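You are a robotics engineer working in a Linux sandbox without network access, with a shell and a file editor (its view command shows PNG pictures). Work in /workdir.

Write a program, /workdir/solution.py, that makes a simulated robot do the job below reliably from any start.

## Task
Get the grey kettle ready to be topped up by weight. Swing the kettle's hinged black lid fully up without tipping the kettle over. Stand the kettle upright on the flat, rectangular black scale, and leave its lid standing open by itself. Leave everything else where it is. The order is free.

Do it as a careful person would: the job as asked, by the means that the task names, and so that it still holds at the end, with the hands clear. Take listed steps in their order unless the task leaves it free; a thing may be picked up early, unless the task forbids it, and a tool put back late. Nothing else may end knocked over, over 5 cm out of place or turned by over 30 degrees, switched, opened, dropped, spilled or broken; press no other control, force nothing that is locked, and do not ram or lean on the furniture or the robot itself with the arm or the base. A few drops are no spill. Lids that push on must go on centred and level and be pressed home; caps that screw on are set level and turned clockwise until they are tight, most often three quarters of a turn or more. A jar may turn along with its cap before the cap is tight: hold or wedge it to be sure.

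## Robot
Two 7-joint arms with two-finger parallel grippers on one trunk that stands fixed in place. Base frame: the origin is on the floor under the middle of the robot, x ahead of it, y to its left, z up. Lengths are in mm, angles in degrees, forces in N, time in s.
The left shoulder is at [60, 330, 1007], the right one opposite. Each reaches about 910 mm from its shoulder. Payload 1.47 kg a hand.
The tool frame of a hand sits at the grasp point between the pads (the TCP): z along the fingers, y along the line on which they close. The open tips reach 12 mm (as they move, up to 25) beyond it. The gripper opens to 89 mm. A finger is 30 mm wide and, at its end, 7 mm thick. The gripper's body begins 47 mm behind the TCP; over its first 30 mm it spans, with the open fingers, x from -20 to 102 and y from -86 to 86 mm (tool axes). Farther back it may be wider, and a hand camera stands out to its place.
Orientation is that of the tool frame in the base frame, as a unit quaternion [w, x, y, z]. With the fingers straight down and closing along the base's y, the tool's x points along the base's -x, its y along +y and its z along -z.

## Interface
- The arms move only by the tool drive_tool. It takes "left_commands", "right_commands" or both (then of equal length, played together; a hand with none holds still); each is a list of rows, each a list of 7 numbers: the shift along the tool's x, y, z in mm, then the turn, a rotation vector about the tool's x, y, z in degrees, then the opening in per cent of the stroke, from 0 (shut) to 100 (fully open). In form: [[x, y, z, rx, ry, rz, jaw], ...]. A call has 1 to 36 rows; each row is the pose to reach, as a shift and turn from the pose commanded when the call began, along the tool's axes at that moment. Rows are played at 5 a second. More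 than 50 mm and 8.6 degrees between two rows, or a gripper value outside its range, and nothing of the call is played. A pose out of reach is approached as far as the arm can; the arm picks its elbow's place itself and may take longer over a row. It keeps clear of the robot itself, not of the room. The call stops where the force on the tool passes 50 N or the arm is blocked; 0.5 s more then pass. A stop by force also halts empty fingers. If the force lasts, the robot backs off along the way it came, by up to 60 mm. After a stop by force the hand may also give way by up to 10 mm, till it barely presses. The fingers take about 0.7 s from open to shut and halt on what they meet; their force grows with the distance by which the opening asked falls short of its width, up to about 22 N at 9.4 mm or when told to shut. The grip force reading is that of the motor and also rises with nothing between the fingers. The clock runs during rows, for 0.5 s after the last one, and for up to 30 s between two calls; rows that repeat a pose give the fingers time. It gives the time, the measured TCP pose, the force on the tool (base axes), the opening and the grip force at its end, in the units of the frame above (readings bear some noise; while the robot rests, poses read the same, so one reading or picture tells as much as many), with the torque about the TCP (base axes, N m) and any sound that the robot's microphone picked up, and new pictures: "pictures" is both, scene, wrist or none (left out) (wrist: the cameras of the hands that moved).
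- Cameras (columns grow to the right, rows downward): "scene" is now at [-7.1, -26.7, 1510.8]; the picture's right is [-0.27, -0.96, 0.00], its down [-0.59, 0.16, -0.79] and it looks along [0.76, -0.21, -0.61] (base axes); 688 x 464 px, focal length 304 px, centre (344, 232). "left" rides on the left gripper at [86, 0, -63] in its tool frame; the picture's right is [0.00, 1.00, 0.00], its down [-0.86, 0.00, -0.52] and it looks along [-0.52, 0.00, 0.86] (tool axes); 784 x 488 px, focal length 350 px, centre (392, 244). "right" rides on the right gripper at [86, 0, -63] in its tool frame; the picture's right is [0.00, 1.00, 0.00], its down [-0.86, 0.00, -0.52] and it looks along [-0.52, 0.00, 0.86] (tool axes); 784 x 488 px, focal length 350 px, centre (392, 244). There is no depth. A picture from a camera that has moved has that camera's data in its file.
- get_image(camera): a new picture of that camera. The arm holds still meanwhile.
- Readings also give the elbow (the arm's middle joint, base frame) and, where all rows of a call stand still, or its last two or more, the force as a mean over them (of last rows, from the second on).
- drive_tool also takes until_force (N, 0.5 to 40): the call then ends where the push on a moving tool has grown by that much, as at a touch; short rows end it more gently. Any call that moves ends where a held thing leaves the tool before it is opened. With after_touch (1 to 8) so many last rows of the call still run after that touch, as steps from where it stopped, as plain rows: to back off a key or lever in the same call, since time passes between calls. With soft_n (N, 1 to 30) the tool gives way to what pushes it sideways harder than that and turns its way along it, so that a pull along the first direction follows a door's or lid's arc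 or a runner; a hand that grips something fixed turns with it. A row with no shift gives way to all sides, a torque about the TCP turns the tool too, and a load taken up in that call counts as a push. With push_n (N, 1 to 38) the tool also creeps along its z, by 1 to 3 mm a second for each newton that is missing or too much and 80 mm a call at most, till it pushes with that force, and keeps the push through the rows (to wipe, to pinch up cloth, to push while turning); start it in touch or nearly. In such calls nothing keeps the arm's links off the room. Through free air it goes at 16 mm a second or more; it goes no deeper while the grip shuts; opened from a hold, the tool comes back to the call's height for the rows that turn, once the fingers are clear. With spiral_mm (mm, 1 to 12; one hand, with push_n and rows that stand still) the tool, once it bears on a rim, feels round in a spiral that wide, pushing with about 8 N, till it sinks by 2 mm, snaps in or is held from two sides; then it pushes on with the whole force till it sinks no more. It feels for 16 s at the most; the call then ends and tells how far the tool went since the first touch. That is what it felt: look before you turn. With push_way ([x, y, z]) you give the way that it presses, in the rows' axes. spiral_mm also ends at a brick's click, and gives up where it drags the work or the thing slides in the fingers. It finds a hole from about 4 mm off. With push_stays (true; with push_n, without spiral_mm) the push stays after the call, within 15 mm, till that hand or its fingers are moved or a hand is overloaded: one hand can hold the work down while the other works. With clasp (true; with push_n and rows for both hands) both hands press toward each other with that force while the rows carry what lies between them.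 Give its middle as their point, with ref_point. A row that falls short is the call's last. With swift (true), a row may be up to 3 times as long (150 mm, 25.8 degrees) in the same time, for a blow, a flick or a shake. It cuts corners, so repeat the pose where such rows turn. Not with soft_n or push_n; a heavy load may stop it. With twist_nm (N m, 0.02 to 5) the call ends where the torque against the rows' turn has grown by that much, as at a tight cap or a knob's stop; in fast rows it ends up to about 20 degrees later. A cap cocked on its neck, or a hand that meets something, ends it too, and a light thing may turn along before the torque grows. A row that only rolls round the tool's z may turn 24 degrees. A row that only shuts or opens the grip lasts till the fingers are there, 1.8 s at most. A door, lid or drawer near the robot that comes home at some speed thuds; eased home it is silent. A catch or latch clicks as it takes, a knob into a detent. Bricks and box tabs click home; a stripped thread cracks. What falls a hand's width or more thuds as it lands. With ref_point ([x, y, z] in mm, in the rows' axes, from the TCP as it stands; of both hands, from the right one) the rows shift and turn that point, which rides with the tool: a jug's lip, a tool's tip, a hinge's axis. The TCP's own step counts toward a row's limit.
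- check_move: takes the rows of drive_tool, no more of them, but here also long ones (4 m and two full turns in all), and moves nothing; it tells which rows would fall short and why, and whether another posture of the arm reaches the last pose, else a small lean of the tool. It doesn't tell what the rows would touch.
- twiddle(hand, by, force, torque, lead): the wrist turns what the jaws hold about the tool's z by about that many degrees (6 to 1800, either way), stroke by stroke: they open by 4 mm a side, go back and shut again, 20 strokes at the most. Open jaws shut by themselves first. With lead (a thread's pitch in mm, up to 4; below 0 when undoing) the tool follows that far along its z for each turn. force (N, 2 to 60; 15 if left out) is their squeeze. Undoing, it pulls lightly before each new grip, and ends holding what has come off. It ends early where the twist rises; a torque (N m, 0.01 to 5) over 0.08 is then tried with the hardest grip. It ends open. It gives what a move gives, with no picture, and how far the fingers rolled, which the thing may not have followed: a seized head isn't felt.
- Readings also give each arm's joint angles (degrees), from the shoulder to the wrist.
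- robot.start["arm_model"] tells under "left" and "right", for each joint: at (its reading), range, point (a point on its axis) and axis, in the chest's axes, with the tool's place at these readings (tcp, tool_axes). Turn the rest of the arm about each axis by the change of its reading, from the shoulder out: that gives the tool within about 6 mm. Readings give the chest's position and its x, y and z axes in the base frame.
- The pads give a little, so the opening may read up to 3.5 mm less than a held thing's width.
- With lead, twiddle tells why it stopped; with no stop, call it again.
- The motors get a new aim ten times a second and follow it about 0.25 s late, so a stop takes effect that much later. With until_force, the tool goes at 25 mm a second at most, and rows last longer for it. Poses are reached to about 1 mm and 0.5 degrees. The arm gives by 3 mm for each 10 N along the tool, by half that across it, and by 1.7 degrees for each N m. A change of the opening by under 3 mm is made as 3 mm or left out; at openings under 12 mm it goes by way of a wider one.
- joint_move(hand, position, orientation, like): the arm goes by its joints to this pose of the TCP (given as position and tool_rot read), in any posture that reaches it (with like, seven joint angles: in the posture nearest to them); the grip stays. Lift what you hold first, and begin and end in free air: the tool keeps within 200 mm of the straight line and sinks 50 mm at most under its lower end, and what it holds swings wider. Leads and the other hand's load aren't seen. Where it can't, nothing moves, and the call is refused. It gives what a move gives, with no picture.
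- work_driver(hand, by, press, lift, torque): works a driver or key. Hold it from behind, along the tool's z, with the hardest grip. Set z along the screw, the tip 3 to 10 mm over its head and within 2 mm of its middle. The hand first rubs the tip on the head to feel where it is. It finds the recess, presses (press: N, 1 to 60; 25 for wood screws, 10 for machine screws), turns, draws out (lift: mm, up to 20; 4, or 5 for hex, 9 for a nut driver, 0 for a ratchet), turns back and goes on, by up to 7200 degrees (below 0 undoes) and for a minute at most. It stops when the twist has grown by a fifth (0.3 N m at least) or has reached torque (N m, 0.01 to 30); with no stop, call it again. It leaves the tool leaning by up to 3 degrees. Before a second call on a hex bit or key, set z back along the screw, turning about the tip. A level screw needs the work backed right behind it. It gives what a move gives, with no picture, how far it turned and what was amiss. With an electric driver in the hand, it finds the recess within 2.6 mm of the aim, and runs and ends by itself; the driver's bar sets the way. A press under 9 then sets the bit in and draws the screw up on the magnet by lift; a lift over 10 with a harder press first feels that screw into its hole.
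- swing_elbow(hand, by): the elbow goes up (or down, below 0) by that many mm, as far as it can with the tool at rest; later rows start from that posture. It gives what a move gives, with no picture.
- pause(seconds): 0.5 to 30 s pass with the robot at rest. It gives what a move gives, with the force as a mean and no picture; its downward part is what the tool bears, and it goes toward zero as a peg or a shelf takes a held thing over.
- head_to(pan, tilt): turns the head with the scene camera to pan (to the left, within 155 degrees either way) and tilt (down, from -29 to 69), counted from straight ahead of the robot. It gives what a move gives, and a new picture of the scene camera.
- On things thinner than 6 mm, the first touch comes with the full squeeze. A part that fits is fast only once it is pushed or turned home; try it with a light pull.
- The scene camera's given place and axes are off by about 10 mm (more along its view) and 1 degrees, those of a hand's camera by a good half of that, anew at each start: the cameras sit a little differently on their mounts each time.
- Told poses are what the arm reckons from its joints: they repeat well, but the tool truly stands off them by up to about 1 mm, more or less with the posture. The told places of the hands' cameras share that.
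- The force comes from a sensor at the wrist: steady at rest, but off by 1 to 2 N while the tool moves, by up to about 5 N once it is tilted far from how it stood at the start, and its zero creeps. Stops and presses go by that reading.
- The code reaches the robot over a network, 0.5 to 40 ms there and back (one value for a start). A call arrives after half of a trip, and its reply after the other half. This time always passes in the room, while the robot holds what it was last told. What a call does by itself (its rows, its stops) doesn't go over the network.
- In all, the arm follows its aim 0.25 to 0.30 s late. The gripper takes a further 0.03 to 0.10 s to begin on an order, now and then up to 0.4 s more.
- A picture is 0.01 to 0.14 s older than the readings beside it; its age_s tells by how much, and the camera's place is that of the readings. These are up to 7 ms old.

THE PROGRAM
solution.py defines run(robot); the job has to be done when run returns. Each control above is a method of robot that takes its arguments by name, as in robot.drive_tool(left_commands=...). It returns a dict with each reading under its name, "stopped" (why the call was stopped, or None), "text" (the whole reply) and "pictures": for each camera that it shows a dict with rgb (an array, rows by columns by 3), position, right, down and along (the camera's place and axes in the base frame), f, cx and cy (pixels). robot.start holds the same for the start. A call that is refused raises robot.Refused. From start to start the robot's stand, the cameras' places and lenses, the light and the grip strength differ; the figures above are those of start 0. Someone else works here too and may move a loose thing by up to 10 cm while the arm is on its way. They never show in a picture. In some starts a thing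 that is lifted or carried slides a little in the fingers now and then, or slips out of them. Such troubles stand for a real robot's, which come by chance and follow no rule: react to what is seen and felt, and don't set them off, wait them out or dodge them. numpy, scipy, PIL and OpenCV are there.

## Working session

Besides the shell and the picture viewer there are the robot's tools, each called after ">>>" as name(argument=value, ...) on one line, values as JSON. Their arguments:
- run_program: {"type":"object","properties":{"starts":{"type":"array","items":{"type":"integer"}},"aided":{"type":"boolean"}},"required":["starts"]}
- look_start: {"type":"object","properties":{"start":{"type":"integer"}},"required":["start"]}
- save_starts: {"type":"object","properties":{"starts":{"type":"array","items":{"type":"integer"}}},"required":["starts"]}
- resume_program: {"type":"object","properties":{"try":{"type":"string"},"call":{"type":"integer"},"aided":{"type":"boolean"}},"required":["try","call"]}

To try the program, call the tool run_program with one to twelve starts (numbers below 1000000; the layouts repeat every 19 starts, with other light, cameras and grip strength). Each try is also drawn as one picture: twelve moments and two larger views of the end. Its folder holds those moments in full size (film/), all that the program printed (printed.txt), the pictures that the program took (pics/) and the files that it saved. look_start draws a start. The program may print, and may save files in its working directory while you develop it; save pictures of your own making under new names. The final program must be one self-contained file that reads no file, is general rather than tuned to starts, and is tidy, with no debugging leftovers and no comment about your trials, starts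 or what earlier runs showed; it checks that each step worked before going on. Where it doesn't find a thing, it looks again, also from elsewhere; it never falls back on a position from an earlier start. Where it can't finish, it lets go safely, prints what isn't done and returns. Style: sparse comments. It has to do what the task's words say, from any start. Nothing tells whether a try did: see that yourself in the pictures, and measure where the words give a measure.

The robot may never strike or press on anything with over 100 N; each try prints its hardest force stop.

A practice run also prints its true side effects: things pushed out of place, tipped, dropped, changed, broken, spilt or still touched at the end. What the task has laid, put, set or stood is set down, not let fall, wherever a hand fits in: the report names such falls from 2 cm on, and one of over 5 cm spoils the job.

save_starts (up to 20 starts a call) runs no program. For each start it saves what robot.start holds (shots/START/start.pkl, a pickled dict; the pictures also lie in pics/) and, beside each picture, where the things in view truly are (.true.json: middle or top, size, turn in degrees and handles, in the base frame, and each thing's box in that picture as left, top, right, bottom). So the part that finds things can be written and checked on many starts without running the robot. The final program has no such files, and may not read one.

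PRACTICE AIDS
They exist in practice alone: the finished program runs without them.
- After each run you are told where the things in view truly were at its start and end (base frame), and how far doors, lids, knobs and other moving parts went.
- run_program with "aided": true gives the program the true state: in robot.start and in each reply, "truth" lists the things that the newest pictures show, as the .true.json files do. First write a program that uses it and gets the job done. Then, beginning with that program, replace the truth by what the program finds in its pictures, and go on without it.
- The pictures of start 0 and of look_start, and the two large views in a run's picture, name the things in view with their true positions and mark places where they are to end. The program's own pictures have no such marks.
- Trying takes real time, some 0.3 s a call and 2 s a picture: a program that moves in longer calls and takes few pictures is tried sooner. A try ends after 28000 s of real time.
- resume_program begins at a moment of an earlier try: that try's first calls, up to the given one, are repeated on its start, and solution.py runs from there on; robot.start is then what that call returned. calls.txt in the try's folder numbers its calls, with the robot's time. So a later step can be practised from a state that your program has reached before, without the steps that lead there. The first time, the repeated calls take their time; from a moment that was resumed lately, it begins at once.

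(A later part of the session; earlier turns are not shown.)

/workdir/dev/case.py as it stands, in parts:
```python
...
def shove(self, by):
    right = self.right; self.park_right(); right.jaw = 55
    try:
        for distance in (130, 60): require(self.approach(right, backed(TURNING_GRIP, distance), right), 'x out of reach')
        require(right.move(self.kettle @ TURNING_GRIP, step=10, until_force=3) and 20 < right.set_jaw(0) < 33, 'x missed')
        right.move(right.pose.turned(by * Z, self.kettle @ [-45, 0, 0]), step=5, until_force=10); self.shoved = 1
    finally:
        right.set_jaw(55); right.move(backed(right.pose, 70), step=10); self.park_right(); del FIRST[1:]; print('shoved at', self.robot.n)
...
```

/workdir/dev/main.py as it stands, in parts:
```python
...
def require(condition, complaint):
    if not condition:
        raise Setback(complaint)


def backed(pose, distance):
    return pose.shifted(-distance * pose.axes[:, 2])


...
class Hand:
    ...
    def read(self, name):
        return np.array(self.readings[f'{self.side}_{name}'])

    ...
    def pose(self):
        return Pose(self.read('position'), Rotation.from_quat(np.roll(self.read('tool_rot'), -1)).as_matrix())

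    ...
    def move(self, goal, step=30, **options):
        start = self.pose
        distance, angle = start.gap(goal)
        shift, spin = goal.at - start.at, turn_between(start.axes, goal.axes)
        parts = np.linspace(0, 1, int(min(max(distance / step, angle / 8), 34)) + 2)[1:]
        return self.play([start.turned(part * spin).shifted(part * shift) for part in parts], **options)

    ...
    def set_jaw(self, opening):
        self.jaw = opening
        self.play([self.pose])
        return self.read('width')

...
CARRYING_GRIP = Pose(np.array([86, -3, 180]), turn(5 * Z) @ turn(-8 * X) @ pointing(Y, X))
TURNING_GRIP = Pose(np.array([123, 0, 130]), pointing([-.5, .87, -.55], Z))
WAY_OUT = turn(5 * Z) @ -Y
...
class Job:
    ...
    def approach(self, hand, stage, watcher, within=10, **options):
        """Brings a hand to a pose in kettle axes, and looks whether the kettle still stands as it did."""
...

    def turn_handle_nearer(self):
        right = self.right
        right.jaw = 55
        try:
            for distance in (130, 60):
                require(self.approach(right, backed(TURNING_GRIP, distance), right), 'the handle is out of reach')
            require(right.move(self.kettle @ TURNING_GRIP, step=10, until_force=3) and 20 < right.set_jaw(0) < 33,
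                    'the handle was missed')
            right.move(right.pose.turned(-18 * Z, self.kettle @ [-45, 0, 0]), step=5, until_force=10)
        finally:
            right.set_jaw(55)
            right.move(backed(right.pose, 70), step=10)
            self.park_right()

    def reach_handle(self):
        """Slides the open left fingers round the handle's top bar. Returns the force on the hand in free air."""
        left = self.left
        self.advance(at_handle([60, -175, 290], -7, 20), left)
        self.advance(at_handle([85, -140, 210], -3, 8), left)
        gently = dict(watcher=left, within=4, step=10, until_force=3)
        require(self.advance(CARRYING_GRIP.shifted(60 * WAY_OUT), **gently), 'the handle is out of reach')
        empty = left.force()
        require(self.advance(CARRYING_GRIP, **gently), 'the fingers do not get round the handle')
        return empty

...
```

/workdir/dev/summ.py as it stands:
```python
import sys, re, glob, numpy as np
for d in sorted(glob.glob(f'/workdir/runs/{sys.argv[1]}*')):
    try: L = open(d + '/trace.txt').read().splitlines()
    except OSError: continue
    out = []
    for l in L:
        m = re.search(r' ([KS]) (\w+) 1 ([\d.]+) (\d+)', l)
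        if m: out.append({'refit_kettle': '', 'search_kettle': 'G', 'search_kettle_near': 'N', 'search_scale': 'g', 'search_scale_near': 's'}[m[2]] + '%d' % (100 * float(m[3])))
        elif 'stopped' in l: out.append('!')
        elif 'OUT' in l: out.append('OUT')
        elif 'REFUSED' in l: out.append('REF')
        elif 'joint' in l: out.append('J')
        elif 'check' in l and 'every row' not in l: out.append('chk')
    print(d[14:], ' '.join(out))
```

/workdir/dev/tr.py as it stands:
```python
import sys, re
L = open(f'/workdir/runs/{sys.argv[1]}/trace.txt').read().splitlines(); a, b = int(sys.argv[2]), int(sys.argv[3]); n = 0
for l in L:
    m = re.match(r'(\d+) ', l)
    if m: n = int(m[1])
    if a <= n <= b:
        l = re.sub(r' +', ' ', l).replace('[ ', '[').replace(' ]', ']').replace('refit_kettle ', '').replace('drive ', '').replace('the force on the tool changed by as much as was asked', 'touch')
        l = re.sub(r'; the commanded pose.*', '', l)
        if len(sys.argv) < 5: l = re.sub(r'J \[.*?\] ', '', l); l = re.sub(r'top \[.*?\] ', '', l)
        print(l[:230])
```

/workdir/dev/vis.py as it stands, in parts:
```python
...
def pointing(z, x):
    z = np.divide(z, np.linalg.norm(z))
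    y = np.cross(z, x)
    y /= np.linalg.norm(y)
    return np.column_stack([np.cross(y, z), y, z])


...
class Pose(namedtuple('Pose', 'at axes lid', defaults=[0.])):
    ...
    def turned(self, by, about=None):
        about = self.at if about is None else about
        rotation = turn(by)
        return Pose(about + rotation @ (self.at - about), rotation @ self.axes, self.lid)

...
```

```bash
cd /workdir/dev; f() { python tr.py $1 $2 $3 j | grep -v ' S search' | grep -v ' K ' | sed -E 's/top \[[^]]*\] //' | cut -c1-150; echo; }; f 026_start33 180 220; f 026_start36 92 135; f 026_start32 108 122;  f 026_start32 160 176
```

```text
180 left t 217.6 [433.5 -237.9 1160.1] J [66 18 4 83 -63 60 -4] F [0.1 0.4 0.] w 52.9 
182 check left hand would fall short: row 1 (row 1: the arm is stretched; short by 117.0 mm and 18.0 degrees; no clear posture reaches the last pose f
183 right t 220.9 [590.8 -417.4 963.3] J [87 -31 -108 120 44 47 -112] F [-0.4 -0.5 -0.4] w 48.8 
185 right t 222.7 [625.6 -366.2 929.7] J [99 -36 -111 120 46 36 -113] F [-0.8 -0.2 0.] w 48.8 
187 right t 226.3 [656.6 -323.1 902.1] J [110 -42 -115 118 47 28 -115] F [-0.5 -0.6 0.] w 48.8 
188 right t 227.6 [656.3 -323.6 901.9] J [110 -43 -114 118 47 27 -116] F [0.1 -0.7 -0.2] w 22.8 
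189 right t 230.6 [606.7 -339. 901.7] J [93 -52 -92 134 67 -4 -130] F [0.2 -0.8 -1.8] w 22.8 
190 right t 231.7 [606.2 -338. 902.9] J [93 -51 -92 134 67 -3 -128] F [-0.6 -0.1 0.] w 49.1 
191 right t 234.1 [557.3 -375.1 937.2] J [71 -38 -82 142 65 13 -121] F [-0.5 -0.5 0.3] w 49.1 
192 right t 237.0 [555.9 -375.2 1250.8] J [30 -28 -39 116 34 47 -65] F [-0.6 -0.1 -0.3] w 88.7 
193 joint right t 238.3 [453.7 -512.9 1251.] J [24 -30 -56 105 34 78 -80] F [-0.4 0. 0.] w 88.7 
194 right t 239.3 [452.7 -512.3 1221.5] J [23 -31 -57 110 34 76 -83] F [-0.1 -0.1 0.] w 88.7 
197 right t 242.8 [453.6 -512.2 1251.6] J [25 -30 -57 104 34 79 -80] F [-0.6 -0.5 0.3] w 88.7 
198 joint right t 243.7 [442.4 -516.3 1251.2] J [17 -27 -54 105 38 82 -83] F [-0.3 0. -0.4] w 88.7 
199 right t 244.6 [441.6 -517.9 1222.] J [16 -28 -54 110 38 79 -86] F [-0.5 -0.2 0.1] w 88.7 
200 left t 246.1 [433. -237.6 1250.8] J [67 20 6 67 -58 69 -16] F [0.2 0.3 0.3] w 52.9 
201 joint left t 246.9 [422.9 -240.5 1251.6] J [68 20 6 67 -59 70 -16] F [-0.1 0.3 0.1] w 52.9 
202 left t 248.2 [423. -241.5 1161.9] J [67 18 5 83 -63 62 -4] F [0.2 0.3 0.1] w 52.9 
204 check left hand would fall short: row 1 (row 1: the arm is stretched; short by 35.0 mm and 4.0 degrees; no clear posture reaches the last pose fro
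205 right t 251.4 [513.7 -405.3 964.4] J [31 -20 -54 146 73 37 -120] F [-1. -0.2 0.4] w 48.8 
207 right t 253.2 [565.5 -369.4 930.8] J [41 -1 -60 139 94 46 -132] F [-0.8 -0.4 0.3] w 48.8 
209 right t 257.6 [606.4 -339.3 901.1] J [1 9 -14 133 104 45 -136] F [-0.7 -0.8 0.3] w 48.8 
210 right t 258.9 [606.3 -339.8 901.1] J [1 9 -14 133 105 44 -138] F [-0.4 -1.8 0.2] w 23.1 
211 right t 264.5 [554. -336.8 900.9] J [-85 88 98 152 46 -56 -116] F [-0.8 -1.2 -0.5] w 22.8 
212 right t 266.6 [553.1 -336.7 901.6] J [-86 89 98 152 46 -56 -116] F [-0.4 -1. 0.8] w 49.1 
213 right t 269.0 [494.7 -356.5 934.9] J [-99 87 109 160 59 -54 -120] F [-0.4 -0.5 0.4] w 49.1 
214 right t 271.9 [495.4 -356.2 1251.4] J [-81 61 144 106 107 -72 -148] F [-0.5 -0.5 0.4] w 88.7 
215 REFUSED joint_move it found no way there; nothing moved
216 joint right t 278.9 [442. -515.9 1371.3] J [7 -8 -58 76 57 105 -78] F [-0.5 -0.1 0.5] w 88.7 
217 right t 280.6 [442.7 -516.6 1222.3] J [2 -21 -46 109 46 85 -92] F [-0.7 -0.1 -0.1] w 88.7 
220 right t 284.0 [442.7 -516.8 1252.] J [3 -20 -46 104 46 87 -88] F [-0.6 -0.5 0.6] w 88.7 

92 pause [0.5 0.2 0.4]
93 left t 135.9 [694.9 -28.8 985.1] J [155 -64 -108 110 1 -31 -152] F [0.3 0.3 1.3] w 0.0 stopped in row 9 (left hand): touch
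94 left t 137.4 [694.7 -28.7 984.8] J [155 -65 -108 110 0 -32 -152] F [-1.4 2.2 12.3] w 0.0 
95 pause [-1.4 2.2 12.4]
97 right t 142.3 [722.1 -91.3 1013.6] J [148 -58 -96 84 -72 62 -150] F [0.5 0. 0.6] w 48.8 
99 right t 144.3 [722.4 -90.8 1014.1] J [148 -58 -96 84 -72 62 -150] F [0.7 0.8 1.8] w 24.1 
100 right t 149.8 [763.6 -186.3 1051.4] J [142 -96 -70 62 -29 66 -166] F [0.6 3.8 2.4] w 24.1 
101 right t 151.3 [763.4 -186.5 1051.5] J [142 -96 -70 62 -29 65 -166] F [-0.3 -0.6 0.5] w 48.5 
102 right t 152.5 [757.8 -237.6 1056.1] J [138 -96 -70 60 -28 71 -167] F [0. -0.2 0.4] w 48.5 
103 left t 153.4 [695.1 -29.9 991.4] J [155 -63 -107 110 5 -29 -154] F [0.3 0.3 0.6] w 0.0 
104 left t 154.7 [656.9 8.6 1021.5] J [143 -59 -101 122 3 -31 -152] F [0.3 0.2 0.3] w 0.0 
105 left t 156.2 [587.9 53.9 1103.] J [119 -46 -81 137 10 -26 -144] F [0.4 0.6 0.7] w 0.0 
106 right t 158.0 [757.3 -239.6 1215.5] J [156 -74 -72 24 -19 86 -162] F [0. -0.8 0.4] w 88.8 OUT 
107 joint right t 161.5 [583.9 -401. 1254.] J [53 -25 -63 102 33 58 -70] F [0.6 -0.2 0.4] w 88.8 
108 right t 163.4 [582.8 -400.4 1221.2] J [52 -27 -62 108 33 54 -73] F [0.5 -0.3 0.9] w 88.8 
111 right t 166.8 [582.6 -400.4 1253.6] J [52 -25 -62 103 32 57 -70] F [0.3 -0.2 0.5] w 88.8 
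112 joint right t 167.5 [579.2 -403.7 1253.4] J [52 -26 -62 103 32 58 -70] F [0.6 -0.3 0.5] w 88.8 
113 right t 168.7 [579.8 -403.4 1221.6] J [51 -27 -62 108 32 54 -73] F [0.3 0. 0.7] w 88.8 
114 left t 170.6 [588.9 53.2 1253.5] J [100 -31 -62 123 15 -5 -132] F [0.3 0.5 0.5] w 53.1 
115 joint left t 173.4 [559.5 -121.1 1253.9] J [40 10 12 84 -52 48 -27] F [0.5 0. 0.3] w 53.1 
116 left t 175.0 [559.3 -121.6 1160.7] J [40 9 10 97 -64 39 -12] F [0.5 0.1 0.6] w 53.1 
118 check left hand would fall short: row 1 (row 1: the arm is stretched; short by 73.0 mm and 10.0 degrees; no clear posture reaches the last pose fr
119 right t 178.3 [709.9 -306. 963.1] J [116 -44 -112 108 34 26 -95] F [0.4 -0.2 0.7] w 48.8 
121 right t 180.2 [749.1 -255.8 930.1] J [129 -51 -117 101 30 21 -93] F [0.1 -0.4 1.1] w 48.8 
123 right t 183.8 [778.8 -214.1 901.4] J [139 -57 -121 93 28 18 -91] F [0. 0. 0.6] w 48.8 
124 right t 184.9 [779.1 -214.6 901.5] J [139 -57 -121 94 27 17 -92] F [0.9 -1.5 0.8] w 23.8 
125 right t 187.8 [728. -227. 901.3] J [129 -56 -108 115 38 -14 -94] F [1. -0.4 0.6] w 22.8 
126 right t 189.2 [727.6 -227.3 902.3] J [129 -56 -108 115 38 -13 -94] F [0.6 -0.2 1.1] w 49.2 
127 right t 191.5 [677.9 -262.5 936.6] J [113 -50 -99 126 39 -11 -92] F [0.7 0. 0.7] w 49.2 
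128 right t 194.4 [677.4 -263.2 1253.2] J [78 -10 -73 99 37 37 -56] F [0.4 0. 1.] w 88.8 
129 joint right t 195.6 [579.4 -400.5 1253.1] J [52 -27 -61 104 31 56 -68] F [0.5 0. 0.6] w 88.8 
130 right t 196.8 [578.8 -401.2 1221.8] J [52 -28 -62 109 32 54 -72] F [0.2 -0.5 1.1] w 88.8 
133 right t 200.4 [579.3 -400.8 1254.] J [53 -26 -62 103 31 57 -69] F [0.4 -0.3 0.8] w 88.8 
134 joint right t 201.2 [567. -405.7 1252.9] J [50 -28 -59 105 30 57 -68] F [0.3 -0.4 0.8] w 88.8 
135 right t 202.3 [566. -406.6 1219.9] J [49 -30 -59 111 30 54 -72] F [0.3 -0.4 1.] w 88.8 

108 left t 155.9 [424.9 -206.2 1162.3] J [64 10 5 94 -64 56 -3] F [-0.8 -0.3 -1.4] w 53.2 
110 check left hand would fall short: row 1 (row 1: the arm is stretched; short by 117.0 mm and 21.0 degrees; no clear posture reaches the last pose f
111 right t 159.4 [626. -391.5 963.9] J [17 34 -56 102 84 98 -129] F [-0.5 -0.2 0.3] w 48.8 
113 right t 161.6 [648.4 -334.8 932.3] J [15 31 -42 105 84 85 -129] F [-0.1 -0.3 0.7] w 48.8 
115 right t 165.7 [669.5 -287.7 902.8] J [10 32 -29 104 84 76 -129] F [0. 0. 0.7] w 48.8 
116 right t 167.1 [670.5 -288.3 902.6] J [10 32 -29 104 84 76 -130] F [0.5 -0.8 0.5] w 23.2 
117 right t 170.0 [623.5 -312.9 902.] J [11 16 -26 125 94 56 -133] F [1. 0.7 0.6] w 22.8 
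118 right t 171.2 [622.7 -313.1 903.1] J [11 16 -26 125 93 57 -132] F [-0.4 -0.2 0.5] w 49.2 
119 right t 173.6 [583.6 -359.7 937.1] J [8 8 -30 130 84 60 -129] F [-0.3 -0.3 0.5] w 49.2 
120 right t 176.6 [583.9 -359.4 1251.4] J [6 -10 -27 102 56 70 -82] F [-0.4 -0.4 0.6] w 88.8 
121 joint right t 177.9 [444.8 -489.5 1251.9] J [14 -30 -48 109 37 78 -80] F [-0.6 -0.5 0.4] w 88.8 
122 right t 178.9 [445.2 -488.6 1222.6] J [14 -31 -48 114 37 75 -84] F [-0.1 -0.2 0.6] w 88.8 

160 joint right t 232.6 [436.2 -492. 1251.8] J [14 -32 -48 110 36 78 -80] F [-0.1 -0.6 0.5] w 88.8 
161 right t 233.6 [435.3 -492.1 1222.1] J [14 -33 -49 114 36 76 -83] F [-0.4 -0.3 0.2] w 88.8 
162 left t 235.4 [458. -23.7 1251.6] J [78 -29 -28 135 26 -9 -128] F [-1.9 0.5 -1.7] w 53.6 
163 joint left t 238.4 [415.4 -209.7 1252.1] J [67 11 4 80 -57 64 -15] F [-0.6 -0.8 -1.1] w 53.6 
164 left t 239.8 [415.8 -208.8 1161.7] J [66 10 4 94 -64 56 -3] F [-1.3 -1.2 -0.8] w 53.6 
166 check left hand would fall short: row 1 (row 1: the arm is stretched; short by 50.0 mm and 7.0 degrees; no clear posture reaches the last pose fro
167 right t 242.9 [545.9 -395.3 963.6] J [38 -3 -66 135 76 58 -126] F [-0.5 -0.2 0.2] w 48.8 
169 right t 244.8 [586.5 -348.7 931.4] J [39 12 -60 131 91 63 -130] F [-0.6 -0.4 0.5] w 48.8 
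171 right t 249.1 [622.3 -309.7 903.3] J [20 16 -35 126 97 57 -132] F [-0.5 -0.3 0.6] w 48.8 
172 right t 250.4 [622.6 -310.5 903.2] J [21 16 -35 127 98 56 -134] F [-0.2 -1.5 0.6] w 23.6 
173 right t 254.2 [570.3 -317.2 902.5] J [26 1 -33 142 118 35 -143] F [0.3 0.3 -2.2] w 22.8 
174 right t 256.4 [570.2 -317.9 903.7] J [26 1 -33 142 118 36 -142] F [-0.5 -0.2 0.4] w 49.2 
175 right t 258.6 [516.4 -347.9 936.7] J [22 -16 -34 151 104 30 -136] F [-0.4 -0.5 0.3] w 49.2 
176 right t 261.6 [516.1 -347.3 1252.] J [2 -34 -12 126 43 44 -61] F [-0.5 -0.4 0.4] w 88.8 
```

```bash
cd /workdir; python - <<'EOF'
s = open('dev/main.py').read()
def rep(a, b):
    global s
    assert s.count(a) == 1, (s.count(a), a)
    s = s.replace(a, b)
def between(a, b, new):
    global s
    i = s.index(a); j = s.index(b, i); s = s[:i] + new + s[j:]
rep('pointing([-.5, .87, -.55], Z)', 'pointing([-.67, .74, -.55], Z)')
between('    def turn_handle_nearer', '    def reach_handle', '''    def turn_handle_nearer(self):
        right = self.right
        right.jaw, parked = 55, right.pose
        try:
            require(self.approach(right, backed(TURNING_GRIP, 130), right), 'the handle is out of reach')
            require(right.move(self.kettle @ TURNING_GRIP, step=10, until_force=3) and 20 < right.set_jaw(0) < 33,
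                    'the handle was missed')
            right.move(right.pose.turned(-15 * Z, self.kettle @ [-45, 0, 0]), step=5, until_force=10)
        finally:
            right.set_jaw(55)
            right.move(backed(right.pose, 60), step=10)
            right.move(parked)

''')
open('dev/main.py', 'w').write(s)
c = open('dev/case.py').read()
c = c.replace('for distance in (130, 60)', 'for distance in (130,)')
open('dev/case.py', 'w').write(c)
EOF
cat > dev/c1.py <<'EOF'
CASES = {(591,-134): ('A', 680, -160, 0, 'open'), (580,-87): ('A', 610, -190, 0), (608,-137): ('A', 560, -235, 0, 'open'), (594,-143): ('A', 720, -100, -5), (652,-51): ('A', 740, -30, 0, 'open')}
SHOVES = {(591,-134): 15, (580,-87): 22, (608,-137): 12, (594,-143): 22, (652,-51): 20}
EOF
cat dev/vis.py dev/main.py dev/dbg.py dev/case.py dev/c1.py > solution.py; python -c "
import ast;ast.parse(open('solution.py').read())"; awk 'length>120' dev/vis.py dev/main.py
```

```text
(no output)
```

>>> run_program(starts=[30,31,32,33,36,68,69,70,71,74], aided=true)

```text
start 30: the program ran to its end; ended at 283 s after 187 calls; force stops 0; side effects: none; picture: runs/027_start30/film.png
truly, at the start (base frame, mm): kettle lid middle [593.0, -106.0, 972.0], turned to -0.0 degrees (shut 0.0, open 82.0); kettle middle [591.0, -134.0, 871.0], turned -91.0 degrees; kitchen scale pan top [615.0, 117.0, 791.0], turned -91.0 degrees
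truly, at the end (base frame, mm): kettle lid middle [616.0, 61.0, 1047.0], turned to 81.7 degrees (shut 0.0, open 82.0); kettle middle [615.0, 83.0, 889.0], turned -90.0 degrees; tea box middle [832.0, -528.0, 1419.0], turned -84.0 degrees; kettle switch middle [519.0, 58.0, 813.0], turned to 0.0 degrees (shut 0.0, open 14.0); kitchen scale tare button middle [510.0, 65.0, 792.0], slid to -0.0 (shut 0.0, open 2.0); mug middle [494.0, -440.0, 820.0], turned -126.0 degrees; mug middle [510.0, -610.0, 820.0], turned -151.0 degrees; kitchen scale middle [597.0, 118.0, 782.0], turned -91.0 degrees
truly, parts that move: kettle lid turns from 0 (shut) to 82 (open) degrees: -0 at the start, -0 to 82 on the way, 81.7 at the end; kitchen scale tare button slides from 0 (shut) to 2 (open) mm: -0 at the start, -0 to -0 on the way, -0 at the end; kettle switch turns from 0 (shut) to 14 (open) degrees: -0 at the start, -0 to -0 on the way, 0 at the end; top cutlery unit drawer slides from 0 (shut) to 437 (open) mm: 0 at the start, 0 to 0 on the way, 0 at the end; second cutlery unit drawer slides from 0 (shut) to 437 (open) mm: 0 at the start, 0 to 0 on the way, 0 at the end
state [591.0, -136.0, 871.0] -91.0 tilt 0 lid 81.9
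constructed ('A', 680, -160, 0, 'open') at call 87
state [678.0, -192.0, 871.0] -91.0 tilt 0 lid 81.7
shoved at 102
state [694.0, -190.0, 871.0] -74.0 tilt 0 lid 81.9
Done: the kettle stands on the scale with its lid up.
calls 187 t 282.7

start 31: the program ran to its end; ended at 272 s after 187 calls; force stops 0; side effects: none; picture: runs/027_start31/film.png
truly, at the start (base frame, mm): kettle lid middle [651.0, -23.0, 972.0], turned to -0.0 degrees (shut 0.0, open 82.0); kettle middle [652.0, -51.0, 871.0], turned -86.0 degrees; kitchen scale pan top [653.0, 201.0, 791.0], turned -86.0 degrees
truly, at the end (base frame, mm): kettle lid middle [665.0, 150.0, 1047.0], turned to 81.8 degrees (shut 0.0, open 82.0); kettle middle [660.0, 171.0, 889.0], turned -79.0 degrees; kettle switch middle [570.0, 128.0, 813.0], turned to 0.0 degrees (shut 0.0, open 14.0); kitchen scale tare button middle [553.0, 139.0, 792.0], slid to -0.0 (shut 0.0, open 2.0); mug middle [583.0, -365.0, 820.0], turned -121.0 degrees; kitchen scale middle [635.0, 199.0, 782.0], turned -86.0 degrees
truly, parts that move: kettle lid turns from 0 (shut) to 82 (open) degrees: -0 at the start, -0 to 82 on the way, 81.8 at the end; kitchen scale tare button slides from 0 (shut) to 2 (open) mm: -0 at the start, -0 to -0 on the way, -0 at the end; kettle switch turns from 0 (shut) to 14 (open) degrees: -0 at the start, -0 to -0 on the way, 0 at the end; top cutlery unit drawer slides from 0 (shut) to 437 (open) mm: 0 at the start, 0 to 0 on the way, 0 at the end
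state [653.0, -53.0, 871.0] -86.0 tilt 0 lid 81.9
constructed ('A', 740, -30, 0, 'open') at call 83
state [741.0, -62.0, 871.0] -86.0 tilt 0 lid 81.7
shoved at 98
state [760.0, -57.0, 871.0] -62.0 tilt 0 lid 82.0
Done: the kettle stands on the scale with its lid up.
calls 187 t 271.8

start 32: the program ran to its end; ended at 337 s after 219 calls; force stops 0; side effects: none; picture: runs/027_start32/film.png
truly, at the start (base frame, mm): kettle lid middle [581.0, -59.0, 972.0], turned to -0.0 degrees (shut 0.0, open 82.0); kettle middle [580.0, -87.0, 871.0], turned -91.0 degrees; kitchen scale pan top [603.0, 164.0, 791.0], turned -91.0 degrees; kettle switch middle [483.0, -108.0, 795.0], turned to -0.0 degrees (shut 0.0, open 14.0); kitchen scale tare button middle [498.0, 112.0, 792.0], slid to -0.0 (shut 0.0, open 2.0)
truly, at the end (base frame, mm): kettle lid middle [607.0, 112.0, 1047.0], turned to 81.8 degrees (shut 0.0, open 82.0); kettle middle [606.0, 133.0, 889.0], turned -88.0 degrees; kettle switch middle [510.0, 105.0, 813.0], turned to 0.0 degrees (shut 0.0, open 14.0); kitchen scale tare button middle [498.0, 112.0, 792.0], slid to -0.0 (shut 0.0, open 2.0); mug middle [499.0, -563.0, 820.0], turned -151.0 degrees; mug middle [483.0, -393.0, 820.0], turned -126.0 degrees; kitchen scale middle [585.0, 165.0, 782.0], turned -91.0 degrees
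truly, parts that move: kettle lid turns from 0 (shut) to 82 (open) degrees: -0 at the start, -0 to 82 on the way, 81.8 at the end; kettle switch turns from 0 (shut) to 14 (open) degrees: -0 at the start, -0 to -0 on the way, 0 at the end; kitchen scale tare button slides from 0 (shut) to 2 (open) mm: -0 at the start, -0 to -0 on the way, -0 at the end; top cutlery unit drawer slides from 0 (shut) to 437 (open) mm: 0 at the start, 0 to 0 on the way, 0 at the end; microwave door turns from 0 (shut) to 100 (open) degrees: 0 at the start, 0 to 0 on the way, 0 at the end; second cutlery unit drawer slides from 0 (shut) to 437 (open) mm: 0 at the start, 0 to 0 on the way, 0 at the end
constructed ('A', 610, -190, 0) at call 59
state [603.0, -224.0, 871.0] -82.0 tilt 0 lid -0.0
shoved at 74
state [624.0, -217.0, 871.0] -57.0 tilt 0 lid -0.0
Done: the kettle stands on the scale with its lid up.
calls 219 t 337.3

start 33: the program ran to its end; ended at 370 s after 286 calls; force stops 0; side effects: none; picture: runs/027_start33/film.png
truly, at the start (base frame, mm): kettle lid middle [608.0, -109.0, 972.0], turned to -0.0 degrees (shut 0.0, open 82.0); kettle middle [608.0, -137.0, 871.0], turned -89.0 degrees; kitchen scale pan top [621.0, 115.0, 791.0], turned -89.0 degrees
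truly, at the end (base frame, mm): kettle lid middle [619.0, 60.0, 1047.0], turned to 82.0 degrees (shut 0.0, open 82.0); kettle middle [620.0, 82.0, 889.0], turned -94.0 degrees; kettle switch middle [522.0, 65.0, 813.0], turned to 0.0 degrees (shut 0.0, open 14.0); kitchen scale tare button middle [518.0, 58.0, 792.0], slid to -0.0 (shut 0.0, open 2.0); mug middle [523.0, -447.0, 820.0], turned -124.0 degrees; kitchen scale middle [603.0, 115.0, 782.0], turned -89.0 degrees; mug middle [546.0, -616.0, 820.0], turned -149.0 degrees
truly, parts that move: kettle lid turns from 0 (shut) to 82 (open) degrees: -0 at the start, -0 to 82 on the way, 82 at the end; kitchen scale tare button slides from 0 (shut) to 2 (open) mm: -0 at the start, -0 to -0 on the way, -0 at the end; kettle switch turns from 0 (shut) to 14 (open) degrees: -0 at the start, -0 to -0 on the way, 0 at the end; top cutlery unit drawer slides from 0 (shut) to 437 (open) mm: 0 at the start, 0 to 0 on the way, 0 at the end; second cutlery unit drawer slides from 0 (shut) to 437 (open) mm: 0 at the start, 0 to 0 on the way, 0 at the end
state [608.0, -137.0, 871.0] -89.0 tilt 0 lid 81.9
constructed ('A', 560, -235, 0, 'open') at call 53
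Setback: the kettle is not as it was.
state [531.0, -115.0, 871.0] -87.0 tilt 0 lid 81.8
constructed ('A', 560, -235, 0, 'open') at call 182
Setback: the kettle does not get to its place.
state [558.0, -246.0, 871.0] -90.0 tilt 0 lid 81.7
shoved at 197
state [570.0, -245.0, 871.0] -76.0 tilt 0 lid 82.0
Done: the kettle stands on the scale with its lid up.
calls 286 t 369.6

start 36: the program ran to its end; ended at 301 s after 207 calls; force stops 0; side effects: none; picture: runs/027_start36/film.png
truly, at the start (base frame, mm): kettle lid middle [595.0, -115.0, 972.0], turned to -0.0 degrees (shut 0.0, open 82.0); kettle middle [594.0, -143.0, 871.0], turned -91.0 degrees; kitchen scale pan top [614.0, 108.0, 791.0], turned -91.0 degrees
truly, at the end (base frame, mm): kettle lid middle [615.0, 54.0, 1047.0], turned to 81.8 degrees (shut 0.0, open 82.0); kettle middle [614.0, 75.0, 889.0], turned -89.0 degrees; tea box middle [840.0, -534.0, 1419.0], turned -84.0 degrees; kettle switch middle [518.0, 50.0, 813.0], turned to 0.0 degrees (shut 0.0, open 14.0); kitchen scale tare button middle [510.0, 54.0, 792.0], slid to -0.0 (shut 0.0, open 2.0); mug middle [501.0, -451.0, 820.0], turned -126.0 degrees; tea tin middle [839.0, -679.0, 1436.0], turned -86.0 degrees; kitchen scale middle [596.0, 108.0, 782.0], turned -91.0 degrees; kettle base plug middle [930.0, -405.0, 943.0], turned -91.0 degrees
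truly, parts that move: kettle lid turns from 0 (shut) to 82 (open) degrees: -0 at the start, -0 to 82 on the way, 81.8 at the end; kettle switch turns from 0 (shut) to 14 (open) degrees: -0 at the start, -0 to -0 on the way, 0 at the end; kitchen scale tare button slides from 0 (shut) to 2 (open) mm: -0 at the start, -0 to -0 on the way, -0 at the end; top cutlery unit drawer slides from 0 (shut) to 437 (open) mm: 0 at the start, 0 to 0 on the way, 0 at the end
constructed ('A', 720, -100, -5) at call 16
Setback: the kettle is not as it was.
state [530.0, -147.0, 871.0] -94.0 tilt 0 lid -0.0
constructed ('A', 720, -100, -5) at call 77
state [717.0, -132.0, 871.0] -97.0 tilt 0 lid -0.0
shoved at 92
state [742.0, -130.0, 871.0] -72.0 tilt 0 lid -0.0
Done: the kettle stands on the scale with its lid up.
calls 207 t 300.6

start 68: the program ran to its end; ended at 319 s after 226 calls; force stops 0; side effects: none; picture: runs/027_start68/film.png
truly, at the start (base frame, mm): kettle lid middle [593.0, -106.0, 972.0], turned to -0.0 degrees (shut 0.0, open 82.0); kettle middle [591.0, -134.0, 871.0], turned -91.0 degrees; kitchen scale pan top [615.0, 117.0, 791.0], turned -91.0 degrees; kitchen scale tare button middle [510.0, 65.0, 792.0], slid to -0.0 (shut 0.0, open 2.0)
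truly, at the end (base frame, mm): kettle lid middle [617.0, 62.0, 1047.0], turned to 81.9 degrees (shut 0.0, open 82.0); kettle middle [616.0, 83.0, 889.0], turned -90.0 degrees; tea box middle [832.0, -528.0, 1419.0], turned -84.0 degrees; kettle switch middle [519.0, 59.0, 813.0], turned to 0.0 degrees (shut 0.0, open 14.0); kitchen scale tare button middle [510.0, 65.0, 792.0], slid to -0.0 (shut 0.0, open 2.0); mug middle [494.0, -440.0, 820.0], turned -126.0 degrees; mug middle [510.0, -610.0, 820.0], turned -151.0 degrees; kitchen scale middle [597.0, 118.0, 782.0], turned -91.0 degrees
truly, parts that move: kettle lid turns from 0 (shut) to 82 (open) degrees: -0 at the start, -0 to 82 on the way, 81.9 at the end; kitchen scale tare button slides from 0 (shut) to 2 (open) mm: -0 at the start, -0 to -0 on the way, -0 at the end; kettle switch turns from 0 (shut) to 14 (open) degrees: -0 at the start, -0 to -0 on the way, 0 at the end; top cutlery unit drawer slides from 0 (shut) to 437 (open) mm: 0 at the start, 0 to 0 on the way, 0 at the end; second cutlery unit drawer slides from 0 (shut) to 437 (open) mm: 0 at the start, 0 to 0 on the way, 0 at the end
state [591.0, -134.0, 871.0] -92.0 tilt 0 lid 82.0
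constructed ('A', 680, -160, 0, 'open') at call 53
Setback: the kettle is not as it was.
state [509.0, -111.0, 871.0] -92.0 tilt 0 lid 81.8
constructed ('A', 680, -160, 0, 'open') at call 126
state [677.0, -193.0, 871.0] -92.0 tilt 0 lid 81.8
shoved at 141
state [690.0, -190.0, 871.0] -74.0 tilt 0 lid 81.8
Done: the kettle stands on the scale with its lid up.
calls 226 t 318.5

start 69: the program ran to its end; ended at 319 s after 218 calls; force stops 0; side effects: none; picture: runs/027_start69/film.png
truly, at the start (base frame, mm): kettle lid middle [651.0, -23.0, 972.0], turned to -0.0 degrees (shut 0.0, open 82.0); kettle middle [652.0, -51.0, 871.0], turned -86.0 degrees; kitchen scale pan top [653.0, 201.0, 791.0], turned -86.0 degrees
truly, at the end (base frame, mm): kettle lid middle [661.0, 147.0, 1047.0], turned to 82.0 degrees (shut 0.0, open 82.0); kettle middle [658.0, 169.0, 889.0], turned -83.0 degrees; kettle switch middle [565.0, 133.0, 813.0], turned to 0.0 degrees (shut 0.0, open 14.0); tea box middle [928.0, -422.0, 1419.0], turned -79.0 degrees; kitchen scale tare button middle [553.0, 139.0, 792.0], slid to -0.0 (shut 0.0, open 2.0); mug middle [583.0, -365.0, 820.0], turned -121.0 degrees; kitchen scale middle [635.0, 199.0, 782.0], turned -86.0 degrees
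truly, parts that move: kettle lid turns from 0 (shut) to 82 (open) degrees: -0 at the start, -0 to 82 on the way, 82 at the end; kitchen scale tare button slides from 0 (shut) to 2 (open) mm: -0 at the start, -0 to -0 on the way, -0 at the end; kettle switch turns from 0 (shut) to 14 (open) degrees: -0 at the start, -0 to -0 on the way, 0 at the end; top cutlery unit drawer slides from 0 (shut) to 437 (open) mm: 0 at the start, 0 to 0 on the way, 0 at the end
state [653.0, -54.0, 871.0] -86.0 tilt 0 lid 81.9
constructed ('A', 740, -30, 0, 'open') at call 53
Setback: the kettle is not as it was.
state [576.0, -18.0, 871.0] -79.0 tilt 0 lid 81.8
constructed ('A', 740, -30, 0, 'open') at call 122
state [741.0, -63.0, 871.0] -86.0 tilt 0 lid 81.8
shoved at 137
state [762.0, -59.0, 871.0] -64.0 tilt 0 lid 81.9
Done: the kettle stands on the scale with its lid up.
calls 218 t 318.8

start 70: the program ran to its end; ended at 492 s after 370 calls; force stops 0; side effects: none; picture: runs/027_start70/film.png
truly, at the start (base frame, mm): kettle lid middle [581.0, -59.0, 972.0], turned to -0.0 degrees (shut 0.0, open 82.0); kettle middle [580.0, -87.0, 871.0], turned -91.0 degrees; kitchen scale pan top [603.0, 164.0, 791.0], turned -91.0 degrees; kitchen scale tare button middle [498.0, 112.0, 792.0], slid to -0.0 (shut 0.0, open 2.0); kettle switch middle [483.0, -108.0, 795.0], turned to -0.0 degrees (shut 0.0, open 14.0)
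truly, at the end (base frame, mm): kettle lid middle [613.0, 112.0, 1047.0], turned to 81.8 degrees (shut 0.0, open 82.0); kettle middle [609.0, 134.0, 889.0], turned -81.0 degrees; kettle switch middle [518.0, 94.0, 813.0], turned to 0.0 degrees (shut 0.0, open 14.0); kitchen scale tare button middle [498.0, 112.0, 792.0], slid to -0.0 (shut 0.0, open 2.0); mug middle [483.0, -393.0, 820.0], turned -126.0 degrees; mug middle [499.0, -563.0, 820.0], turned -151.0 degrees; kitchen scale middle [585.0, 165.0, 782.0], turned -91.0 degrees
truly, parts that move: kettle lid turns from 0 (shut) to 82 (open) degrees: -0 at the start, -0 to 82 on the way, 81.8 at the end; kitchen scale tare button slides from 0 (shut) to 2 (open) mm: -0 at the start, -0 to -0 on the way, -0 at the end; kettle switch turns from 0 (shut) to 14 (open) degrees: -0 at the start, -0 to -0 on the way, 0 at the end; top cutlery unit drawer slides from 0 (shut) to 437 (open) mm: 0 at the start, 0 to 0 on the way, 0 at the end; second cutlery unit drawer slides from 0 (shut) to 437 (open) mm: 0 at the start, 0 to 0 on the way, 0 at the end
constructed ('A', 610, -190, 0) at call 19
Setback: the kettle is not as it was.
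state [529.0, -45.0, 871.0] -85.0 tilt 0 lid -0.0
constructed ('A', 610, -190, 0) at call 60
Setback: the kettle slipped from the fingers.
state [558.0, -59.0, 871.0] -71.0 tilt 0 lid -0.0
constructed ('A', 610, -190, 0) at call 204
Setback: the kettle does not get to its place.
state [603.0, -174.0, 871.0] -75.0 tilt 0 lid -0.0
shoved at 225
state [624.0, -165.0, 871.0] -49.0 tilt 0 lid -0.0
Done: the kettle stands on the scale with its lid up.
calls 370 t 491.6

start 71: the program ran to its end; ended at 309 s after 212 calls; force stops 0; side effects: none; picture: runs/027_start71/film.png
truly, at the start (base frame, mm): kettle lid middle [608.0, -109.0, 972.0], turned to -0.0 degrees (shut 0.0, open 82.0); kettle middle [608.0, -137.0, 871.0], turned -89.0 degrees; kitchen scale pan top [621.0, 115.0, 791.0], turned -89.0 degrees; kitchen scale tare button middle [518.0, 58.0, 792.0], slid to -0.0 (shut 0.0, open 2.0)
truly, at the end (base frame, mm): kettle lid middle [621.0, 59.0, 1047.0], turned to 81.7 degrees (shut 0.0, open 82.0); kettle middle [621.0, 80.0, 889.0], turned -92.0 degrees; kettle switch middle [524.0, 60.0, 813.0], turned to 0.0 degrees (shut 0.0, open 14.0); kitchen scale tare button middle [518.0, 58.0, 792.0], slid to -0.0 (shut 0.0, open 2.0); kitchen scale middle [603.0, 115.0, 782.0], turned -89.0 degrees; mug middle [523.0, -447.0, 820.0], turned -124.0 degrees; mug middle [546.0, -616.0, 820.0], turned -149.0 degrees
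truly, parts that move: kettle lid turns from 0 (shut) to 82 (open) degrees: -0 at the start, -0 to 82 on the way, 81.7 at the end; kitchen scale tare button slides from 0 (shut) to 2 (open) mm: -0 at the start, -0 to -0 on the way, -0 at the end; kettle switch turns from 0 (shut) to 14 (open) degrees: -0 at the start, -0 to -0 on the way, 0 at the end; top cutlery unit drawer slides from 0 (shut) to 437 (open) mm: 0 at the start, 0 to 0 on the way, 0 at the end; second cutlery unit drawer slides from 0 (shut) to 437 (open) mm: 0 at the start, 0 to 0 on the way, 0 at the end
state [607.0, -139.0, 871.0] -89.0 tilt 0 lid 81.9
constructed ('A', 560, -235, 0, 'open') at call 53
Setback: the kettle is not as it was.
state [587.0, -192.0, 871.0] -89.0 tilt 0 lid 81.9
constructed ('A', 560, -235, 0, 'open') at call 104
state [560.0, -265.0, 871.0] -90.0 tilt 0 lid 81.7
shoved at 119
state [573.0, -263.0, 871.0] -76.0 tilt 0 lid 81.9
Done: the kettle stands on the scale with its lid up.
calls 212 t 308.9

start 74: the program ran to its end; ended at 274 s after 183 calls; force stops 0; side effects: none; picture: runs/027_start74/film.png
truly, at the start (base frame, mm): kettle lid middle [595.0, -115.0, 972.0], turned to -0.0 degrees (shut 0.0, open 82.0); kettle middle [594.0, -143.0, 871.0], turned -91.0 degrees; kitchen scale pan top [614.0, 108.0, 791.0], turned -91.0 degrees; kitchen scale tare button middle [510.0, 54.0, 792.0], slid to -0.0 (shut 0.0, open 2.0); kettle switch middle [497.0, -167.0, 795.0], turned to -0.0 degrees (shut 0.0, open 14.0)
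truly, at the end (base frame, mm): kettle lid middle [620.0, 55.0, 1047.0], turned to 81.8 degrees (shut 0.0, open 82.0); kettle middle [618.0, 77.0, 889.0], turned -86.0 degrees; kettle switch middle [523.0, 47.0, 813.0], turned to 0.0 degrees (shut 0.0, open 14.0); kitchen scale tare button middle [510.0, 54.0, 792.0], slid to -0.0 (shut 0.0, open 2.0); mug middle [501.0, -451.0, 820.0], turned -126.0 degrees; kitchen scale middle [596.0, 108.0, 782.0], turned -91.0 degrees; kettle base plug middle [930.0, -405.0, 943.0], turned -91.0 degrees
truly, parts that move: kettle lid turns from 0 (shut) to 82 (open) degrees: -0 at the start, -0 to 82 on the way, 81.8 at the end; kitchen scale tare button slides from 0 (shut) to 2 (open) mm: -0 at the start, -0 to -0 on the way, -0 at the end; kettle switch turns from 0 (shut) to 14 (open) degrees: -0 at the start, -0 to -0 on the way, 0 at the end; top cutlery unit drawer slides from 0 (shut) to 437 (open) mm: 0 at the start, 0 to 0 on the way, 0 at the end
constructed ('A', 720, -100, -5) at call 53
state [715.0, -133.0, 871.0] -96.0 tilt 0 lid -0.0
shoved at 68
state [739.0, -133.0, 871.0] -70.0 tilt 0 lid -0.0
Done: the kettle stands on the scale with its lid up.
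calls 183 t 274.2
```

```bash
cd /workdir/dev; python summ.py 027; f() { python tr.py $1 $2 $3 j | grep -v ' S search' | grep -v ' K ' | sed -E 's/top \[[^]]*\] //' | cut -c1-150; echo; }; f 027_start71 126 158; f 027_start70 85 112
```

```text
027_start30 G92 G89 g100 g100 J J 99 97 97 95 ! 96 80 J N81 N91 s83 s88 J J 86 85 84 78 76 s100 76 s99 75 s100 75 ! N84 N88 s85 s82 J 84 J N82 N87 s86 s76 J J 80 chk 79 N84 N85 s78 s85 J J 84 82 79 79 73 s100 75 s100 71 s100 69 s100 77 s99 79 s97 78 s100 75 ! N93 N95 s99 s82
027_start31 G92 G93 g100 g100 J J 98 94 93 93 ! 94 81 J N84 N90 s97 s92 J J 89 91 86 84 78 s100 80 s100 82 s100 83 ! N89 N89 s68 s93 J 90 OUT J N85 N87 s74 s100 J J 85 chk 85 N86 N85 s79 s90 J J 87 85 82 84 80 s100 81 s100 72 s100 71 s99 68 s98 68 s100 73 ! N94 N97 s99 s90
027_start32 G87 G91 g100 g93 J J 91 93 90 93 70 s100 78 s100 79 s100 88 s100 87 ! N86 N83 s92 s81 J 84 J N88 N82 s89 s96 J J 89 chk 87 N89 N88 s90 s90 J J 97 85 85 84 ! 86 76 J N80 N85 s37 s95 J J 81 chk 86 N89 N88 s77 s97 J J 88 84 81 80 78 s100 83 s100 79 s100 83 s100 79 s94 78 s99 82 s99 82 s99 78 s100 81 ! N96 N98 s98 s98
027_start33 G39 G91 g100 g97 J J 96 92 91 91 ! 93 80 J N86 N89 s100 s98 J J 91 91 93 ! 11 N89 N85 s84 s60 g84 g55 J J N84 N90 s100 s92 J J 91 92 94 87 83 s100 83 s100 84 ! s100 79 s100 82 s100 79 OUT s100 80 OUT s100 81 OUT s100 81 OUT s100 79 OUT s100 81 OUT s100 82 OUT s100 82 OUT s100 83 OUT s100 83 OUT s100 83 OUT s100 81 OUT s100 83 OUT s100 81 OUT s100 82 OUT s100 81 ! N91 N82 s56 s71 J 89 J N84 N85 s60 s97 J J 85 chk 88 N89 N88 s30 s98 J J 90 92 92 83 75 s100 84 s100 88 s100 85 s100 83 s100 86 s100 88 s99 84 s100 85 ! N94 N98 s98 s88
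027_start36 G33 G93 g100 g100 J J 85 88 85 N84 N82 s75 s98 J J 88 87 85 81 74 s100 69 s100 74 s100 80 s100 80 s100 82 ! N85 N96 s48 s90 J 89 J N88 N86 s60 s81 J J 98 96 97 93 ! 95 84 J N86 N91 s5 s78 J J 84 chk 77 N86 N89 s85 s80 J J 85 82 85 80 76 s100 78 s97 79 s100 80 s98 78 s100 72 s100 74 ! N95 N93 s98 s80
027_start68 G93 G94 g100 g100 J J 98 97 97 94 ! 96 79 J N81 N94 s77 s88 J J 86 87 85 ! 28 N89 N83 s92 s60 J J 86 85 85 81 78 s100 78 s100 77 s100 83 s100 84 s100 82 ! N85 N89 s84 s69 J 80 J N83 N84 s80 s86 J J 82 chk 73 N85 N86 s88 s88 J J 84 82 83 78 72 s100 82 s100 77 s100 72 s99 76 s98 76 s97 77 s100 77 ! N96 N94 s98 s76
027_start69 G90 G92 g99 g99 J J 98 94 93 92 ! 94 83 J N88 N90 s100 s87 J J 88 88 85 ! 10 N82 N89 s78 s47 J J 86 88 87 83 82 s100 79 s100 85 s100 86 s100 83 s100 86 ! N85 N94 s87 s89 J 84 OUT J N83 N85 s80 s80 J J 85 chk 82 N83 N86 s89 s82 J J 83 83 85 81 81 s100 84 s100 85 s99 89 s100 86 s96 84 s100 76 ! N95 N94 s98 s80
027_start70 G33 G91 g100 g95 J J 88 88 82 ! 23 N87 N91 s85 s91 J J 88 87 83 84 70 s100 73 ! N86 N88 s84 s100 J J 89 88 81 79 71 s100 73 s100 74 s100 77 OUT s100 79 OUT s100 81 OUT s100 80 OUT s100 78 OUT s100 77 OUT s100 77 OUT s100 78 OUT s100 79 OUT s100 80 OUT s100 81 OUT s100 77 OUT s100 81 OUT s100 81 OUT s100 79 OUT s100 77 OUT s100 79 OUT s100 78 ! OUT OUT OUT J J N79 N95 s100 s99 J 80 J N85 N86 s100 s93 J J 90 chk 71 N89 N83 s91 s87 J J 98 97 96 93 ! 95 84 J N72 N80 s87 s90 J J 75 chk 78 N83 N82 s85 s90 J J 83 84 82 72 70 s100 79 s100 87 s100 78 s98 75 s100 78 s99 81 s96 78 s100 78 ! N92 N96 s98 s78
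027_start71 G26 G91 g100 g100 J J 98 93 93 92 ! 95 79 J N83 N90 s77 s93 J J 91 91 91 ! 21 N76 N86 s80 s96 J J 90 91 91 89 70 s100 77 s100 80 s100 80 ! N90 N83 s79 s84 J 93 J N84 N89 s81 s97 J J 82 chk 86 N87 N93 s56 s94 J J 89 92 92 89 72 s100 80 s100 81 s100 85 s100 80 s100 78 s100 81 s100 80 s100 76 ! N94 N99 s98 s75
027_start74 G90 G93 g100 g97 J J 85 86 84 76 73 s100 78 s100 79 s100 81 s100 82 ! N89 N92 s72 s83 J 88 J N89 N84 s78 s76 J J 97 96 95 93 ! 95 84 J N89 N89 s13 s79 J J 81 chk 75 N86 N86 s79 s81 J J 85 84 84 76 80 s100 84 s97 86 s99 84 s98 88 s99 81 s100 80 ! N94 N91 s99 s78
126 joint left t 183.9 [395.3 -253.4 1253.] J [70 22 8 65 -60 73 -15] F [-0.8 -0.7 -0.4] w 53.2 
127 left t 185.5 [395. -253.4 1161.] J [69 19 7 82 -65 65 -2] F [-1.1 -1.3 0.1] w 53.2 
129 check left hand would fall short: row 1 (row 1: the arm is stretched; short by 74.0 mm and 9.0 degrees; no clear posture reaches the last pose fro
130 right t 188.7 [532.7 -445.1 964.5] J [73 -22 -104 126 49 58 -119] F [-0.1 -1.1 -1.5] w 48.8 
132 right t 195.2 [595.2 -350. 899.5] J [97 -35 -110 127 52 34 -121] F [-0.1 -1.3 -1.6] w 48.8 
133 right t 196.3 [595.3 -351. 899.4] J [97 -35 -110 127 52 34 -122] F [-0.8 -2.2 -1.6] w 22.8 
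134 right t 199.7 [552.4 -355.9 900.3] J [79 -33 -90 141 76 18 -133] F [0.2 -2. -1.9] w 22.8 
135 right t 201.7 [551.9 -355. 900.4] J [79 -33 -91 141 76 19 -133] F [-0.2 -1.3 -1.7] w 49.2 
136 right t 203.9 [513. -389.4 930.2] J [54 -29 -75 147 65 28 -123] F [0. -1.1 -1.7] w 49.2 
137 right t 207.1 [415.5 -530.7 1221.6] J [20 -36 -57 111 30 79 -83] F [-0.1 -0.9 -1.8] w 49.2 
140 right t 210.9 [416.2 -530.5 1253.4] J [22 -35 -57 105 31 82 -80] F [0. -1.1 -1.7] w 88.8 
141 joint right t 211.8 [404.2 -530.6 1253.7] J [16 -33 -55 105 33 84 -82] F [-0.1 -0.8 -1.7] w 88.8 
142 right t 213.0 [404.2 -531.5 1220.6] J [15 -34 -55 111 33 82 -85] F [-0.1 -1.1 -1.5] w 88.8 
143 left t 214.6 [395.1 -253.1 1254.1] J [70 22 9 64 -61 74 -14] F [-1.4 -1. 0.4] w 53.2 
144 joint left t 215.5 [385.2 -254.9 1253.7] J [75 21 3 65 -58 74 -14] F [-1.6 -1.2 -0.2] w 53.2 
145 left t 217.1 [384.5 -254.9 1160.7] J [73 18 3 82 -62 65 -2] F [-1.2 -0.8 0.3] w 53.2 
147 check every row is in reach
148 left t 219.0 [380.7 -287.9 1061.6] J [78 28 0 87 -78 64 18] F [-1.3 -2. -0.2] w 53.2 
150 left t 220.8 [413.9 -312.9 982.8] J [81 45 -5 78 -89 69 32] F [-1.5 -2.2 -0.3] w 53.2 
152 left t 225.3 [491. -321.7 953.3] J [75 62 -5 53 -84 72 24] F [-1.2 -1.9 0.] w 53.2 
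154 pause [-1.1 -1.9 0.]
155 left t 230.0 [550.4 -318.1 952.6] J [69 70 -6 40 -83 68 18] F [-1. -1.8 -0.5] w 53.2 
157 left t 232.6 [550.4 -318. 952.1] J [70 70 -6 40 -83 68 19] F [-1.5 -1.9 -0.6] w 25.2 
158 right t 237.8 [459.8 101.2 1213.7] J [-5 -13 48 106 14 38 -7] F [-0.1 -0.7 -1.4] w 88.8 

85 pause [-0.2 0.7 -12.8]
86 left t 120.2 [630.9 -152.1 980.4] J [76 58 -36 65 -56 62 22] F [0.2 0.7 -12.5] w 25.9 
89 pause [0. 1. -12.4]
90 left t 123.9 [631. -152.8 994.5] J [76 57 -36 64 -56 62 20] F [-0.2 0.6 -12.6] w 25.9 
 mount right [-2.5 -3.2 3.2] [-0.4 0.1 0.4] 0.87 101
93 pause [-0.1 0.6 -12.6]
94 left t 129.4 [635.1 -206. 985.] J [66 80 -35 23 -49 76 6] F [-0.1 0.8 -12.5] w 25.9 OUT 
 mount right [-2.4 -3.2 3.3] [-0.3 0. 0.3] 0.92 106
97 pause [-0.2 1. -12.7]
98 left t 132.6 [634.1 -206.5 985.6] J [66 80 -35 22 -49 76 6] F [-0.1 0.7 -12.7] w 25.9 OUT 
 mount right [-2.4 -3.2 3.3] [-0.3 0. 0.3] 0.92 108
101 pause [0. 0.7 -12.7]
102 left t 135.7 [633.1 -207.7 985.4] J [66 80 -35 22 -48 76 6] F [-0.2 1.2 -12.7] w 25.9 OUT 
105 pause [-0.2 1.1 -12.7]
106 left t 139.7 [633.2 -208. 985.4] J [65 82 -36 19 -47 76 5] F [-0.1 1. -12.8] w 25.9 OUT 
109 pause [-0.3 1. -12.8]
110 left t 143.0 [631.2 -209.5 985.] J [66 80 -36 21 -47 76 6] F [-0.1 0.7 -12.7] w 25.9 OUT 
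```

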